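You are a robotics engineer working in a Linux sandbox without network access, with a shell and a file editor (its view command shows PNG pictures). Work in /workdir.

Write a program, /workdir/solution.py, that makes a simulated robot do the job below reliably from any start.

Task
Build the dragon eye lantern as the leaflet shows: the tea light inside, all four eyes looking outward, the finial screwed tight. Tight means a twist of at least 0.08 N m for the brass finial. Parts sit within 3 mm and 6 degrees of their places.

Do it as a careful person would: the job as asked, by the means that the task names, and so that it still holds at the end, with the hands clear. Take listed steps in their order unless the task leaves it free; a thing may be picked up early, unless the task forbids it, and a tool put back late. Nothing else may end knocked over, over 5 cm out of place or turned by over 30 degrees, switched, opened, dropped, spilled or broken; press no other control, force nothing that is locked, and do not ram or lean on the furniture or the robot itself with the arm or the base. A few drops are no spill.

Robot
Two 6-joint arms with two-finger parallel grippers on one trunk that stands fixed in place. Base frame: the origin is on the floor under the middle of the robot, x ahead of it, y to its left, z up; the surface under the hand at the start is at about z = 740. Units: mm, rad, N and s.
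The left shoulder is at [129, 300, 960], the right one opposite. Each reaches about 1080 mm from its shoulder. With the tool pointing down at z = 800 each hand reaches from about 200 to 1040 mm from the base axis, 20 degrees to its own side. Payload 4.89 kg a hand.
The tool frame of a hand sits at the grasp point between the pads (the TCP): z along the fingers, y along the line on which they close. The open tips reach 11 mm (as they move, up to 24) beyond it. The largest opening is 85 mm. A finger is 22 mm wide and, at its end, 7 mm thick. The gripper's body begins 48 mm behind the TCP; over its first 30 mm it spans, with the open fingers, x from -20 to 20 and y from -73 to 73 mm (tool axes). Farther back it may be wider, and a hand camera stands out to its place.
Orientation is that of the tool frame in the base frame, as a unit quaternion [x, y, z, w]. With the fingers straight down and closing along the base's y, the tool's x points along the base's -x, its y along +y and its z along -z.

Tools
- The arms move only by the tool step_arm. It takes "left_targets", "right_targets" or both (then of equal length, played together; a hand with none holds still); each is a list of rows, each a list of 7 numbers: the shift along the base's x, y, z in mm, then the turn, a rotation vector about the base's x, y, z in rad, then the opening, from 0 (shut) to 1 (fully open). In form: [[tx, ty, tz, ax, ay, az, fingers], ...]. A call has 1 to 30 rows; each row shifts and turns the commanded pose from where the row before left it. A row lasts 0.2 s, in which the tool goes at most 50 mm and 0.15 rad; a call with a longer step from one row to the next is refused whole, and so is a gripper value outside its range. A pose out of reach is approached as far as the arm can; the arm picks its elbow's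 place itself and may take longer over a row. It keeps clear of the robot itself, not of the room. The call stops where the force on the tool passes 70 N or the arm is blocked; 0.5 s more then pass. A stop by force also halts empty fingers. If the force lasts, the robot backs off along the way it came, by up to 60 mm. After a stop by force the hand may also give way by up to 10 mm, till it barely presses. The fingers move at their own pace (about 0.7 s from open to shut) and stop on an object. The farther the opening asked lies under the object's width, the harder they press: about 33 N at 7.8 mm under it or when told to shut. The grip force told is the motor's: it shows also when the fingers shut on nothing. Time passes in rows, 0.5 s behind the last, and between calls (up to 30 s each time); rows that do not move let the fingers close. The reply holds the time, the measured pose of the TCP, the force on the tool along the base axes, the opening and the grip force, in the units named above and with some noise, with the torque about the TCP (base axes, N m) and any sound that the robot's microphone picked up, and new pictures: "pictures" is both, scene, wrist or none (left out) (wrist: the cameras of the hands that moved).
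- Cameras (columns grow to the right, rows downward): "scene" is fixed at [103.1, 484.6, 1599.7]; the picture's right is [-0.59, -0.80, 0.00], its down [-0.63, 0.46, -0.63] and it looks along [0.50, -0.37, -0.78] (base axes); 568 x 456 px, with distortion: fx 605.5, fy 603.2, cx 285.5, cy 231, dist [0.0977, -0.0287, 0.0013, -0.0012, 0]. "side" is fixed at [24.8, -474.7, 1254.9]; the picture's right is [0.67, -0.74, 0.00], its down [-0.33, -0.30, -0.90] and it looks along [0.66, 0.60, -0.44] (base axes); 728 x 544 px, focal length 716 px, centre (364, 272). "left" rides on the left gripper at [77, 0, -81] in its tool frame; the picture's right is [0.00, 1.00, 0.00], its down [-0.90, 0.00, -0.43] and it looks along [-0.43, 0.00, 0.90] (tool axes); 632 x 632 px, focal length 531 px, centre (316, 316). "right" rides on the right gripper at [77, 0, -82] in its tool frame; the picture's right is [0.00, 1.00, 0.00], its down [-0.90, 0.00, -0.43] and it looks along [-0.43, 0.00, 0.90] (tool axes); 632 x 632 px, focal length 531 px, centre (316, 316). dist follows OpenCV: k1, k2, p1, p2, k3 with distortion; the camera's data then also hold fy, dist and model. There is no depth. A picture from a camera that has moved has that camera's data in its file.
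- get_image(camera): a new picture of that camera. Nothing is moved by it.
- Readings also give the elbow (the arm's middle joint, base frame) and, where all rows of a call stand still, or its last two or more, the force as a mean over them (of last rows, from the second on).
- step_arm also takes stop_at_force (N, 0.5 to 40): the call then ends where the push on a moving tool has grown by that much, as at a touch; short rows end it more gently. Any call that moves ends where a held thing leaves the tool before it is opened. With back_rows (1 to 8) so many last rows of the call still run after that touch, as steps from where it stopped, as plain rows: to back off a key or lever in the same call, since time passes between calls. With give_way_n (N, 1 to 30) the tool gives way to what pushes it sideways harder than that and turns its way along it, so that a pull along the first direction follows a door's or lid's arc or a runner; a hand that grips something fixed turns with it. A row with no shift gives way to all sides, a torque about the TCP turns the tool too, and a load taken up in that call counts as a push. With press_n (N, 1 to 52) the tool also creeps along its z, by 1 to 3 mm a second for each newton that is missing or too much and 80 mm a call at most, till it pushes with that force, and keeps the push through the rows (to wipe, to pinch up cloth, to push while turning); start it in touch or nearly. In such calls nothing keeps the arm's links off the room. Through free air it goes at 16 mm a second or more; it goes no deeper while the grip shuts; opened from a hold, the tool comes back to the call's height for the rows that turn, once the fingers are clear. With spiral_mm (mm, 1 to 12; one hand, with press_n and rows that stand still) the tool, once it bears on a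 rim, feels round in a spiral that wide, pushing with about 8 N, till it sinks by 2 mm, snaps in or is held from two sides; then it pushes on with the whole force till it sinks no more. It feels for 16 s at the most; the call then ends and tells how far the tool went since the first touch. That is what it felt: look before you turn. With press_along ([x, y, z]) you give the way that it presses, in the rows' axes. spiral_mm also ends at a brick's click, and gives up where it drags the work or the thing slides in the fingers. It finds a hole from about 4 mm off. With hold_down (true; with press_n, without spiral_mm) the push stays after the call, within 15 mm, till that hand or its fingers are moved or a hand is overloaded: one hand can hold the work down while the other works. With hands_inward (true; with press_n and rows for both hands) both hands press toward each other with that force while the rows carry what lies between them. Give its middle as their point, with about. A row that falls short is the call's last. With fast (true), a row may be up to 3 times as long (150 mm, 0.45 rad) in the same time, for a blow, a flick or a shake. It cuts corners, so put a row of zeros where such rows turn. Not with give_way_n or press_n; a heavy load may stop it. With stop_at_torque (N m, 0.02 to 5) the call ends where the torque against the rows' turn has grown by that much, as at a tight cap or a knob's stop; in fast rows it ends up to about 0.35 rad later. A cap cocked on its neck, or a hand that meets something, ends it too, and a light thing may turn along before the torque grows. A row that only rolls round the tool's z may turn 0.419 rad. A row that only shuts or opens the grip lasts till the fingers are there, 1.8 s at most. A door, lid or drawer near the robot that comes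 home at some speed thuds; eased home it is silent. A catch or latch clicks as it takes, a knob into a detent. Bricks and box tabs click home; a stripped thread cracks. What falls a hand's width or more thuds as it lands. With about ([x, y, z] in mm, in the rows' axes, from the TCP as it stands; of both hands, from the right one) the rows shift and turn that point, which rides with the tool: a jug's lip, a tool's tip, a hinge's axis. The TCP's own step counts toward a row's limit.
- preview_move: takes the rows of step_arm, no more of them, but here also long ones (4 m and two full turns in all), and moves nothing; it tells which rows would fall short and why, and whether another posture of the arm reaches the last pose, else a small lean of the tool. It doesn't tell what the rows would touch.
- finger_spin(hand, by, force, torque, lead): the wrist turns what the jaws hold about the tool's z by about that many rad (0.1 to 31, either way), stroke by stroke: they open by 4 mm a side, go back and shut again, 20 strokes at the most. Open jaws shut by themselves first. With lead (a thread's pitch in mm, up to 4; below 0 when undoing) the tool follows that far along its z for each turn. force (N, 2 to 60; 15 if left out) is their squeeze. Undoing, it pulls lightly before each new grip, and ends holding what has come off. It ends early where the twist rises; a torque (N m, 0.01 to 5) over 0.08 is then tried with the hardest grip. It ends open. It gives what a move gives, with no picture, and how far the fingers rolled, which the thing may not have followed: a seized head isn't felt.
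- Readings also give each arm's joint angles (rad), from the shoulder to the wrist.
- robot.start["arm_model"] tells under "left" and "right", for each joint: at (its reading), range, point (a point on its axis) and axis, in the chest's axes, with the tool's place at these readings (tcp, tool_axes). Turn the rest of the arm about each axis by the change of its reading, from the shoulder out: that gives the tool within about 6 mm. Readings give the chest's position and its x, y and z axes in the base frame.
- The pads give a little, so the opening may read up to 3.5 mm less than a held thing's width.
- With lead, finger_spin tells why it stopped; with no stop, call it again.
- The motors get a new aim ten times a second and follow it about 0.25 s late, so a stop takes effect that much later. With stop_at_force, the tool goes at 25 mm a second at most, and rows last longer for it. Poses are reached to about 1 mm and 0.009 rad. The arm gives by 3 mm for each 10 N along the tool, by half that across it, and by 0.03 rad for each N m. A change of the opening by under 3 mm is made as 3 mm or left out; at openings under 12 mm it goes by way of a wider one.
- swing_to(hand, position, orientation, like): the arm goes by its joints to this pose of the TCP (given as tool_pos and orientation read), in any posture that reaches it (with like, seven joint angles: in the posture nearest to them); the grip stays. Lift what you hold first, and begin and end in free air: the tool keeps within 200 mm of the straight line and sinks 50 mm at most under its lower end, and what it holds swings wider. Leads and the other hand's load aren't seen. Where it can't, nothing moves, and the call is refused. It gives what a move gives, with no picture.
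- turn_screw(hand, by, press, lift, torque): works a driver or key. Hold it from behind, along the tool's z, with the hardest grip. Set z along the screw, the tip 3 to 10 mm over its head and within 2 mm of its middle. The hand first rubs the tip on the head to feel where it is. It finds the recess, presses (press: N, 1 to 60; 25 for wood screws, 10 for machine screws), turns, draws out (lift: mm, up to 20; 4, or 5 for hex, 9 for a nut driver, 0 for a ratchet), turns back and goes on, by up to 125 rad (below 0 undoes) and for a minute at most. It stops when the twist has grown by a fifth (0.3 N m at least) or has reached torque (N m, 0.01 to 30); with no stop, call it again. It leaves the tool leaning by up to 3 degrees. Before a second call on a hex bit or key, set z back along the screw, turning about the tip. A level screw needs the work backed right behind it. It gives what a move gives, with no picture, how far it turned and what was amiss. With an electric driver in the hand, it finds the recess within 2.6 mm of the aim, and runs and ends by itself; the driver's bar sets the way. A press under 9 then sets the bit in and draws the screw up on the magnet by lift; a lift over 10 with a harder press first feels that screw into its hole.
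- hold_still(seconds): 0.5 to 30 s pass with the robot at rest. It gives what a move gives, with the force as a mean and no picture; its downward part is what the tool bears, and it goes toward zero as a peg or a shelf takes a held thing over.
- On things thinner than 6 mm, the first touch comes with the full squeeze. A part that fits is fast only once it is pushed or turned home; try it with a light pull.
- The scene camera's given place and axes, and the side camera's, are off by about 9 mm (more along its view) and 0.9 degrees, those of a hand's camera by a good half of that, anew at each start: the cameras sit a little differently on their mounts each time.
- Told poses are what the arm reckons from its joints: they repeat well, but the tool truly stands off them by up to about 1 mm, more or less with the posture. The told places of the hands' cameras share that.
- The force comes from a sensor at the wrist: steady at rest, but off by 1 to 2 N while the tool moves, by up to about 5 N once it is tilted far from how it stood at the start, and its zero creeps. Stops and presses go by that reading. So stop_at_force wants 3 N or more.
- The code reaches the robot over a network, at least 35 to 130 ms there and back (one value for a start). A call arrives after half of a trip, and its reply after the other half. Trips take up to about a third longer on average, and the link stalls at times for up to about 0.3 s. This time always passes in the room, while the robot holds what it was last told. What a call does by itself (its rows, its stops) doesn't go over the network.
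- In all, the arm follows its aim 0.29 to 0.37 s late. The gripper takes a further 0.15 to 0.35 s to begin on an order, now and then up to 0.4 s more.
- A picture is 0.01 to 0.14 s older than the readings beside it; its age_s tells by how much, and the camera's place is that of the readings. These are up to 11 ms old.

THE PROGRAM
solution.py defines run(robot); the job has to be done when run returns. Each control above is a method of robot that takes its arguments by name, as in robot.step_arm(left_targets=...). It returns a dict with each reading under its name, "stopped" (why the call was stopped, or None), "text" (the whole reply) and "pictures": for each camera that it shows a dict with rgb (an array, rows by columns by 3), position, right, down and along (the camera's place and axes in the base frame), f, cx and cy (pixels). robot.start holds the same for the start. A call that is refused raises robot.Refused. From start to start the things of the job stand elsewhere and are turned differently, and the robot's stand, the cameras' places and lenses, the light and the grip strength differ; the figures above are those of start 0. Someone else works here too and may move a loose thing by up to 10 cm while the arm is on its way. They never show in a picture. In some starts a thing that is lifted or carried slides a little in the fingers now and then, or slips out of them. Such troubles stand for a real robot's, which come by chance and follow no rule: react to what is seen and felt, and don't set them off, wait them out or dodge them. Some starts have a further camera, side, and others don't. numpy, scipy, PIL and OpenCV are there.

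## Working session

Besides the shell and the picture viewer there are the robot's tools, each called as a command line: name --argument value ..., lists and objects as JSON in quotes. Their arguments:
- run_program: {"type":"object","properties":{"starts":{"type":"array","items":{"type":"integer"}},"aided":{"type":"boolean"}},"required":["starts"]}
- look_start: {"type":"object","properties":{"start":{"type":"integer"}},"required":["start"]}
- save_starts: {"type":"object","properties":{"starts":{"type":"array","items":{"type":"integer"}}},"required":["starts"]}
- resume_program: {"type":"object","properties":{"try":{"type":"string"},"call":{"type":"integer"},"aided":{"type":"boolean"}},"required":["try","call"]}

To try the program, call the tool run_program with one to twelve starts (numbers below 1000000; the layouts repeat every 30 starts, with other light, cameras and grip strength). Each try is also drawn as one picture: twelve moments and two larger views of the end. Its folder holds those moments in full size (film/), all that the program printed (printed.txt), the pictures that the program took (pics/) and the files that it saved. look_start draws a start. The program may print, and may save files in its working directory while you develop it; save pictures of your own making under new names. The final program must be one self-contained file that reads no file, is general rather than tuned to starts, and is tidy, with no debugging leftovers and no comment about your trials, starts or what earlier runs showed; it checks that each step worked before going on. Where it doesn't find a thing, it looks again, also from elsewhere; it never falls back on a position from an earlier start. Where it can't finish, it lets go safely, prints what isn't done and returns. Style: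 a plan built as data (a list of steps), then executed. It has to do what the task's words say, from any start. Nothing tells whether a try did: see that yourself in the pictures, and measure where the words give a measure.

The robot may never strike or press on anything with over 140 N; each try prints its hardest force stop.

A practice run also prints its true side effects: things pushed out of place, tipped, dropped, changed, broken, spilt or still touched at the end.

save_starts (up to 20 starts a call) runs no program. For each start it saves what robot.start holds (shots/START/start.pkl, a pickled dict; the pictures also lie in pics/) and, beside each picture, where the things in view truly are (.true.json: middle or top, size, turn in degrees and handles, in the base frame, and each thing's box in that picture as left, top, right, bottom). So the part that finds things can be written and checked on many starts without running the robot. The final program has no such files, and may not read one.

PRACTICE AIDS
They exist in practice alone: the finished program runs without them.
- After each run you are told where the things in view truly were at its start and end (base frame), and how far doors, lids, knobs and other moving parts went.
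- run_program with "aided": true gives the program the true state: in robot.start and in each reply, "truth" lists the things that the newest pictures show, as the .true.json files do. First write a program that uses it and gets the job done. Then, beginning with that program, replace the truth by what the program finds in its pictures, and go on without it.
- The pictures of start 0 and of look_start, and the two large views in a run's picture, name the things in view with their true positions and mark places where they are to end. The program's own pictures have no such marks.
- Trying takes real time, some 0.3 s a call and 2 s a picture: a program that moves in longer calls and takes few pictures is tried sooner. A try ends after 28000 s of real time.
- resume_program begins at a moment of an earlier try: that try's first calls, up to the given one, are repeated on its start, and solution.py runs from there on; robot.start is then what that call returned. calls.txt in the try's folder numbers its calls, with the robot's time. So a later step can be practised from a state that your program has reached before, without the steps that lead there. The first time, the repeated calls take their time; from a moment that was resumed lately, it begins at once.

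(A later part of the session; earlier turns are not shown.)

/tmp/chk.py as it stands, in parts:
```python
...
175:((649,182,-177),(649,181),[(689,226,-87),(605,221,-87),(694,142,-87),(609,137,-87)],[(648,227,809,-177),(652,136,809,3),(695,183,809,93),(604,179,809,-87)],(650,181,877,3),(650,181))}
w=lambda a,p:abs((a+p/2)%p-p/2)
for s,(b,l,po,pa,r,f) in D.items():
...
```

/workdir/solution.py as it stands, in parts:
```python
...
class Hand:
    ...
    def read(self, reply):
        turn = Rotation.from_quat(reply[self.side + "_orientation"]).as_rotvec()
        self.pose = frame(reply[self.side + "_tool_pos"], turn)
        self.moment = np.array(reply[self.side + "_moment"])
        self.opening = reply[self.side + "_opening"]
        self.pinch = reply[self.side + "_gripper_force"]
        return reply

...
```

```bash
cd /workdir && python - <<'EOF'
s=open('/tmp/chk.py').read();tail=s[s.index('w=lambda'):]
import numpy as np
D={176:((608,153,111),(608,154),[(632,208,-69),(553,177,-69),(662,129,-68),(584,99,21)],[(624,111,21),(591,196,-159),(565,137,-69),(651,170,111)],(607,153,111),(607,153)),
177:((453,152,-48),(453,152),[(394,156,-138),(450,93,-138),(512,149,-138),(456,212,-138)],[(487,183,132),(419,122,-48),(423,187,-138),(483,118,42)],(453,153,-139),(453,153)),
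178:((377,143,-15),(377,143),[(429,173,-106),(348,195,-106),(407,92,-106),(326,114,-106)],[(390,187,165),(365,99,-15),(422,131,74),(333,156,-106)],(377,143,164),(377,143)),
179:((590,260,75),(590,260),[(620,209,-105),(538,231,-105),(641,290,-104),(560,312,-105)],[(602,304,165),(579,216,-15),(546,272,-105),(634,248,75)],(590,259,-105),(590,259)),
180:((653,230,179),(653,230),[(696,270,-91),(612,272,-92),(694,186,-91),(610,188,-91)],[(655,275,178),(652,184,-1),(699,228,88),(607,231,-92)],(653,229,88),(653,229)),
181:((580,144,-27),(580,144),[(598,88,-117),(523,126,-117),(636,163,-117),(561,201,-117)],[(559,103,-27),(600,185,153),(539,165,-117),(621,123,63)],(579,144,-116),(579,144)),
182:((643,141,104),(643,141),[(673,192,-76),(592,171,-76),(694,110,-76),(613,90,-76)],[(632,185,-166),(654,96,14),(687,152,104),(599,130,-76)],(643,140,14),(643,140)),
183:((595,206,68),(595,206),[(618,151,-112),(540,183,-112),(650,229,-112),(571,261,-112)],[(612,248,158),(578,164,-22),(552,223,-112),(637,188,68)],(595,206,-113),(595,206)),
184:((545,150,172),(545,150),[(592,186,-98),(509,198,-98),(498,114,-98),(581,103,-97)],[(552,195,172),(539,105,-8),(590,144,82),(500,157,-98)],(546,150,-8),(546,150)),
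185:((532,196,-173),(532,197),[(569,243,-83),(486,233,-84),(579,160,-84),(496,150,-83)],[(527,242,-174),(578,202,96),(538,151,7),(487,192,-84)],(532,196,96),(532,196)),
186:((554,111,159),(554,112),[(578,57,-110),(500,87,-111),(608,136,-111),(529,166,-111)],[(538,68,-21),(571,154,159),(597,95,69),(511,127,-111)],(554,111,159),(554,111)),
187:((650,119,-122),(650,120),[(663,61,-122),(592,106,-122),(708,133,-122),(636,177,-122)],[(626,80,-32),(674,158,148),(689,95,58),(611,144,-122)],(650,120,-122),(650,120)),
188:((680,147,-73),(680,146),[(708,199,-73),(628,174,-73),(733,119,-73),(652,94,-73)],[(667,190,-163),(693,103,17),(724,160,107),(636,133,-73)],(680,147,-163),(680,147)),
189:((481,170,-66),(481,170),[(502,225,-66),(425,191,-66),(536,148,-66),(460,114,-156)],[(463,211,-156),(523,187,114),(499,127,24),(439,151,-66)],(481,169,24),(481,169)),
190:((613,218,-55),(612,218),[(623,277,-55),(603,160,-145),(554,229,-55),(672,208,-56)],[(586,256,-144),(651,245,125),(576,192,-54),(639,181,35)],(613,219,125),(613,219)),
191:((649,247,130),(649,247),[(654,306,-50),(644,188,-140),(590,252,-50),(708,242,-50)],[(620,282,-140),(684,276,130),(614,217,-50),(678,212,40)],(649,247,-51),(649,247)),
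192:((677,143,-2),(677,142),[(721,183,-93),(637,186,-92),(717,99,-92),(633,102,-93)],[(676,97,-3),(680,188,178),(631,145,-92),(723,141,88)],(677,143,178),(677,143)),
193:((596,118,-84),(596,118),[(634,164,-85),(550,156,-85),(642,81,-85),(558,73,-85)],[(592,164,-174),(600,73,6),(642,122,95),(551,115,-84)],(596,118,4),(596,118))}
exec(tail)
EOF
grep -H Trouble runs/06[678]_*/printed.txt; cat runs/06[678]_*/printed.txt | grep -o "0\.[0-9]* N m" | sort | sed -n '1p;$p'; md5sum solution.py runs/068_start193/solution.py runs/066_start164/solution.py; ls runs/068_start193/film | tail -1
python - <<'EOF'
import glob,cv2,numpy as np
ims=[]
for d in sorted(glob.glob('/workdir/runs/06[678]_*')):
    im=cv2.imread(sorted(glob.glob(d+'/film/11_*'))[0]);im=cv2.resize(im,(312,250),interpolation=cv2.INTER_AREA);cv2.putText(im,d[-3:],(4,18),0,.6,(0,255,255),2);ims.append(im)
cv2.imwrite('/workdir/v/ends.png',np.vstack([np.hstack(ims[i:i+6]) for i in range(0,30,6)]))
EOF
```

```text
runs/066_start164/printed.txt:Trouble: the tea light was moved.
runs/066_start172/printed.txt:Trouble: the tea light was moved.
runs/066_start172/printed.txt:Trouble: the pane slipped out of the fingers.
runs/066_start173/printed.txt:Trouble: the finial was moved.
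runs/066_start174/printed.txt:Trouble: the pane slipped out of the fingers.
runs/066_start174/printed.txt:Trouble: the finial slipped out of the fingers.
runs/067_start180/printed.txt:Trouble: the finial was moved.
0.17 N m
0.37 N m
a1e80a2254fbd6f93cbbd7af0697119d  solution.py
a1e80a2254fbd6f93cbbd7af0697119d  runs/068_start193/solution.py
a1e80a2254fbd6f93cbbd7af0697119d  runs/066_start164/solution.py
11_828s.pngTraceback (most recent call last):
  File "<stdin>", line 21, in <module>
  File "<string>", line 5, in <module>
  File "<string>", line 5, in <genexpr>
IndexError: tuple index out of range
```

View /workdir/v/ends.png

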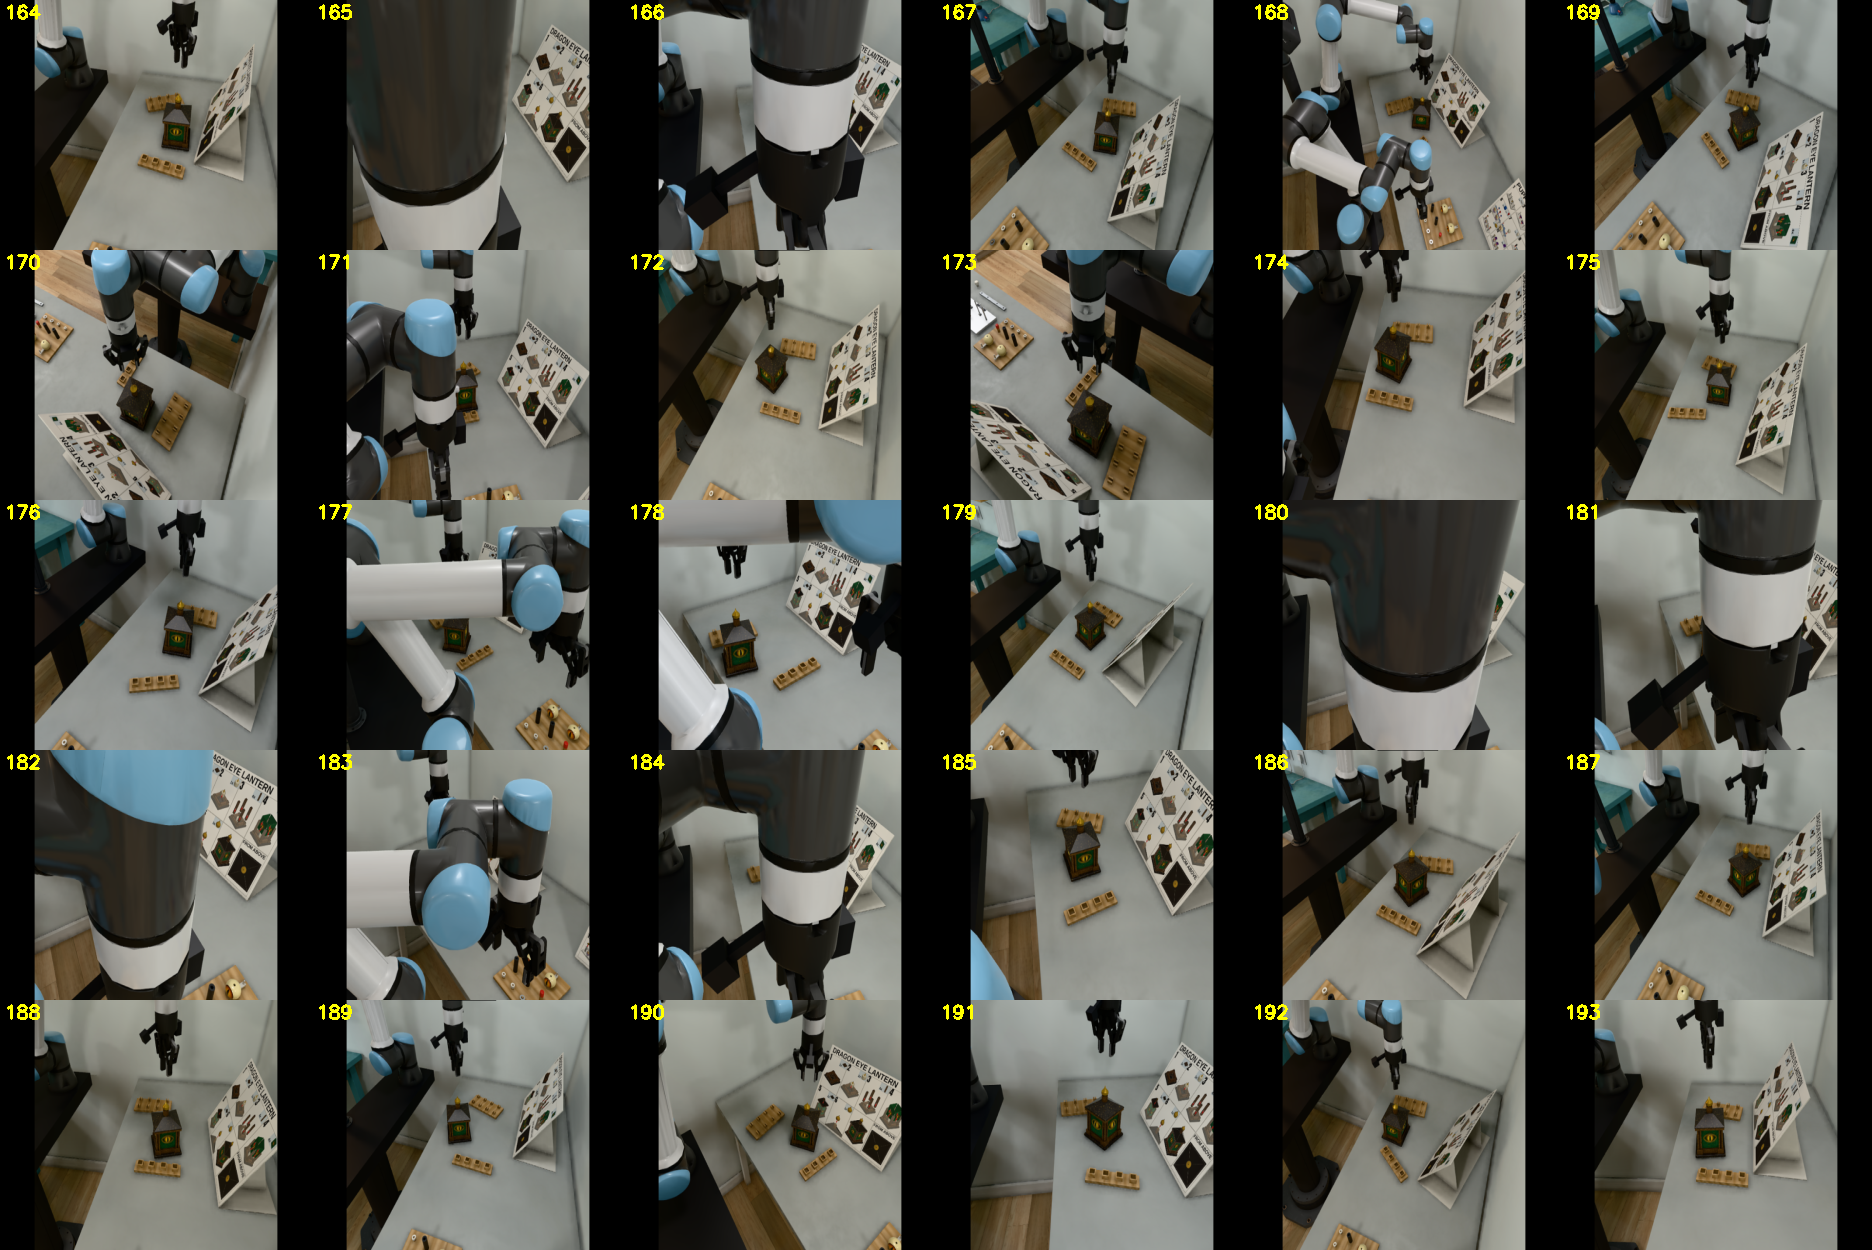

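```bash
cd /workdir && python - <<'EOF'
s=open('/tmp/chk.py').read();tail=s[s.index('w=lambda'):].replace('p[3]','p[-1]')
import numpy as np
D={176:((608,153,111),(608,154),[(632,208,-69),(553,177,-69),(662,129,-68),(584,99,21)],[(624,111,21),(591,196,-159),(565,137,-69),(651,170,111)],(607,153,111),(607,153)),
177:((453,152,-48),(453,152),[(394,156,-138),(450,93,-138),(512,149,-138),(456,212,-138)],[(487,183,132),(419,122,-48),(423,187,-138),(483,118,42)],(453,153,-139),(453,153)),
178:((377,143,-15),(377,143),[(429,173,-106),(348,195,-106),(407,92,-106),(326,114,-106)],[(390,187,165),(365,99,-15),(422,131,74),(333,156,-106)],(377,143,164),(377,143)),
179:((590,260,75),(590,260),[(620,209,-105),(538,231,-105),(641,290,-104),(560,312,-105)],[(602,304,165),(579,216,-15),(546,272,-105),(634,248,75)],(590,259,-105),(590,259)),
180:((653,230,179),(653,230),[(696,270,-91),(612,272,-92),(694,186,-91),(610,188,-91)],[(655,275,178),(652,184,-1),(699,228,88),(607,231,-92)],(653,229,88),(653,229)),
181:((580,144,-27),(580,144),[(598,88,-117),(523,126,-117),(636,163,-117),(561,201,-117)],[(559,103,-27),(600,185,153),(539,165,-117),(621,123,63)],(579,144,-116),(579,144)),
182:((643,141,104),(643,141),[(673,192,-76),(592,171,-76),(694,110,-76),(613,90,-76)],[(632,185,-166),(654,96,14),(687,152,104),(599,130,-76)],(643,140,14),(643,140)),
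183:((595,206,68),(595,206),[(618,151,-112),(540,183,-112),(650,229,-112),(571,261,-112)],[(612,248,158),(578,164,-22),(552,223,-112),(637,188,68)],(595,206,-113),(595,206)),
184:((545,150,172),(545,150),[(592,186,-98),(509,198,-98),(498,114,-98),(581,103,-97)],[(552,195,172),(539,105,-8),(590,144,82),(500,157,-98)],(546,150,-8),(546,150)),
185:((532,196,-173),(532,197),[(569,243,-83),(486,233,-84),(579,160,-84),(496,150,-83)],[(527,242,-174),(578,202,96),(538,151,7),(487,192,-84)],(532,196,96),(532,196)),
186:((554,111,159),(554,112),[(578,57,-110),(500,87,-111),(608,136,-111),(529,166,-111)],[(538,68,-21),(571,154,159),(597,95,69),(511,127,-111)],(554,111,159),(554,111)),
187:((650,119,-122),(650,120),[(663,61,-122),(592,106,-122),(708,133,-122),(636,177,-122)],[(626,80,-32),(674,158,148),(689,95,58),(611,144,-122)],(650,120,-122),(650,120)),
188:((680,147,-73),(680,146),[(708,199,-73),(628,174,-73),(733,119,-73),(652,94,-73)],[(667,190,-163),(693,103,17),(724,160,107),(636,133,-73)],(680,147,-163),(680,147)),
189:((481,170,-66),(481,170),[(502,225,-66),(425,191,-66),(536,148,-66),(460,114,-156)],[(463,211,-156),(523,187,114),(499,127,24),(439,151,-66)],(481,169,24),(481,169)),
190:((613,218,-55),(612,218),[(623,277,-55),(603,160,-145),(554,229,-55),(672,208,-56)],[(586,256,-144),(651,245,125),(576,192,-54),(639,181,35)],(613,219,125),(613,219)),
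191:((649,247,130),(649,247),[(654,306,-50),(644,188,-140),(590,252,-50),(708,242,-50)],[(620,282,-140),(684,276,130),(614,217,-50),(678,212,40)],(649,247,-51),(649,247)),
192:((677,143,-2),(677,142),[(721,183,-93),(637,186,-92),(717,99,-92),(633,102,-93)],[(676,97,-3),(680,188,178),(631,145,-92),(723,141,88)],(677,143,178),(677,143)),
193:((596,118,-84),(596,118),[(634,164,-85),(550,156,-85),(642,81,-85),(558,73,-85)],[(592,164,-174),(600,73,6),(642,122,95),(551,115,-84)],(596,118,4),(596,118))}
exec(tail)
EOF
md5sum solution.py; grep -c "pickle\|truth" solution.py
```

```text
176 light 1.0 posts 0.8 panes(eye outward) 1.0 roof 1.0 finial 1.0 turn 1 4 sides
177 light 0.0 posts 0.9 panes(eye outward) 1.3 roof 1.0 finial 1.0 turn 1 4 sides
178 light 0.0 posts 0.9 panes(eye outward) 1.5 roof 0.0 finial 0.0 turn 1 4 sides
179 light 0.0 posts 0.9 panes(eye outward) 0.8 roof 1.0 finial 1.0 turn 1 4 sides
180 light 0.0 posts 1.3 panes(eye outward) 0.9 roof 1.0 finial 1.0 turn 1 4 sides
181 light 0.0 posts 0.8 panes(eye outward) 0.8 roof 1.0 finial 1.0 turn 1 4 sides
182 light 0.0 posts 0.6 panes(eye outward) 0.9 roof 1.0 finial 1.0 turn 0 4 sides
183 light 0.0 posts 0.9 panes(eye outward) 1.0 roof 0.0 finial 0.0 turn 1 4 sides
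184 light 0.0 posts 0.6 panes(eye outward) 0.7 roof 1.0 finial 1.0 turn 1 4 sides
185 light 1.0 posts 1.0 panes(eye outward) 1.5 roof 0.0 finial 0.0 turn 1 4 sides
186 light 1.0 posts 1.1 panes(eye outward) 1.0 roof 0.0 finial 0.0 turn 1 4 sides
187 light 1.0 posts 0.7 panes(eye outward) 1.1 roof 1.0 finial 1.0 turn 0 4 sides
188 light 1.0 posts 1.0 panes(eye outward) 0.9 roof 0.0 finial 0.0 turn 0 4 sides
189 light 0.0 posts 0.8 panes(eye outward) 1.6 roof 1.0 finial 1.0 turn 0 4 sides
190 light 1.0 posts 0.9 panes(eye outward) 1.3 roof 1.0 finial 1.0 turn 1 4 sides
191 light 0.0 posts 0.2 panes(eye outward) 0.8 roof 0.0 finial 0.0 turn 1 4 sides
192 light 1.0 posts 0.8 panes(eye outward) 1.5 roof 0.0 finial 0.0 turn 1 4 sides
193 light 0.0 posts 1.3 panes(eye outward) 1.8 roof 0.0 finial 0.0 turn 2 4 sides
a1e80a2254fbd6f93cbbd7af0697119d  solution.py
0
```

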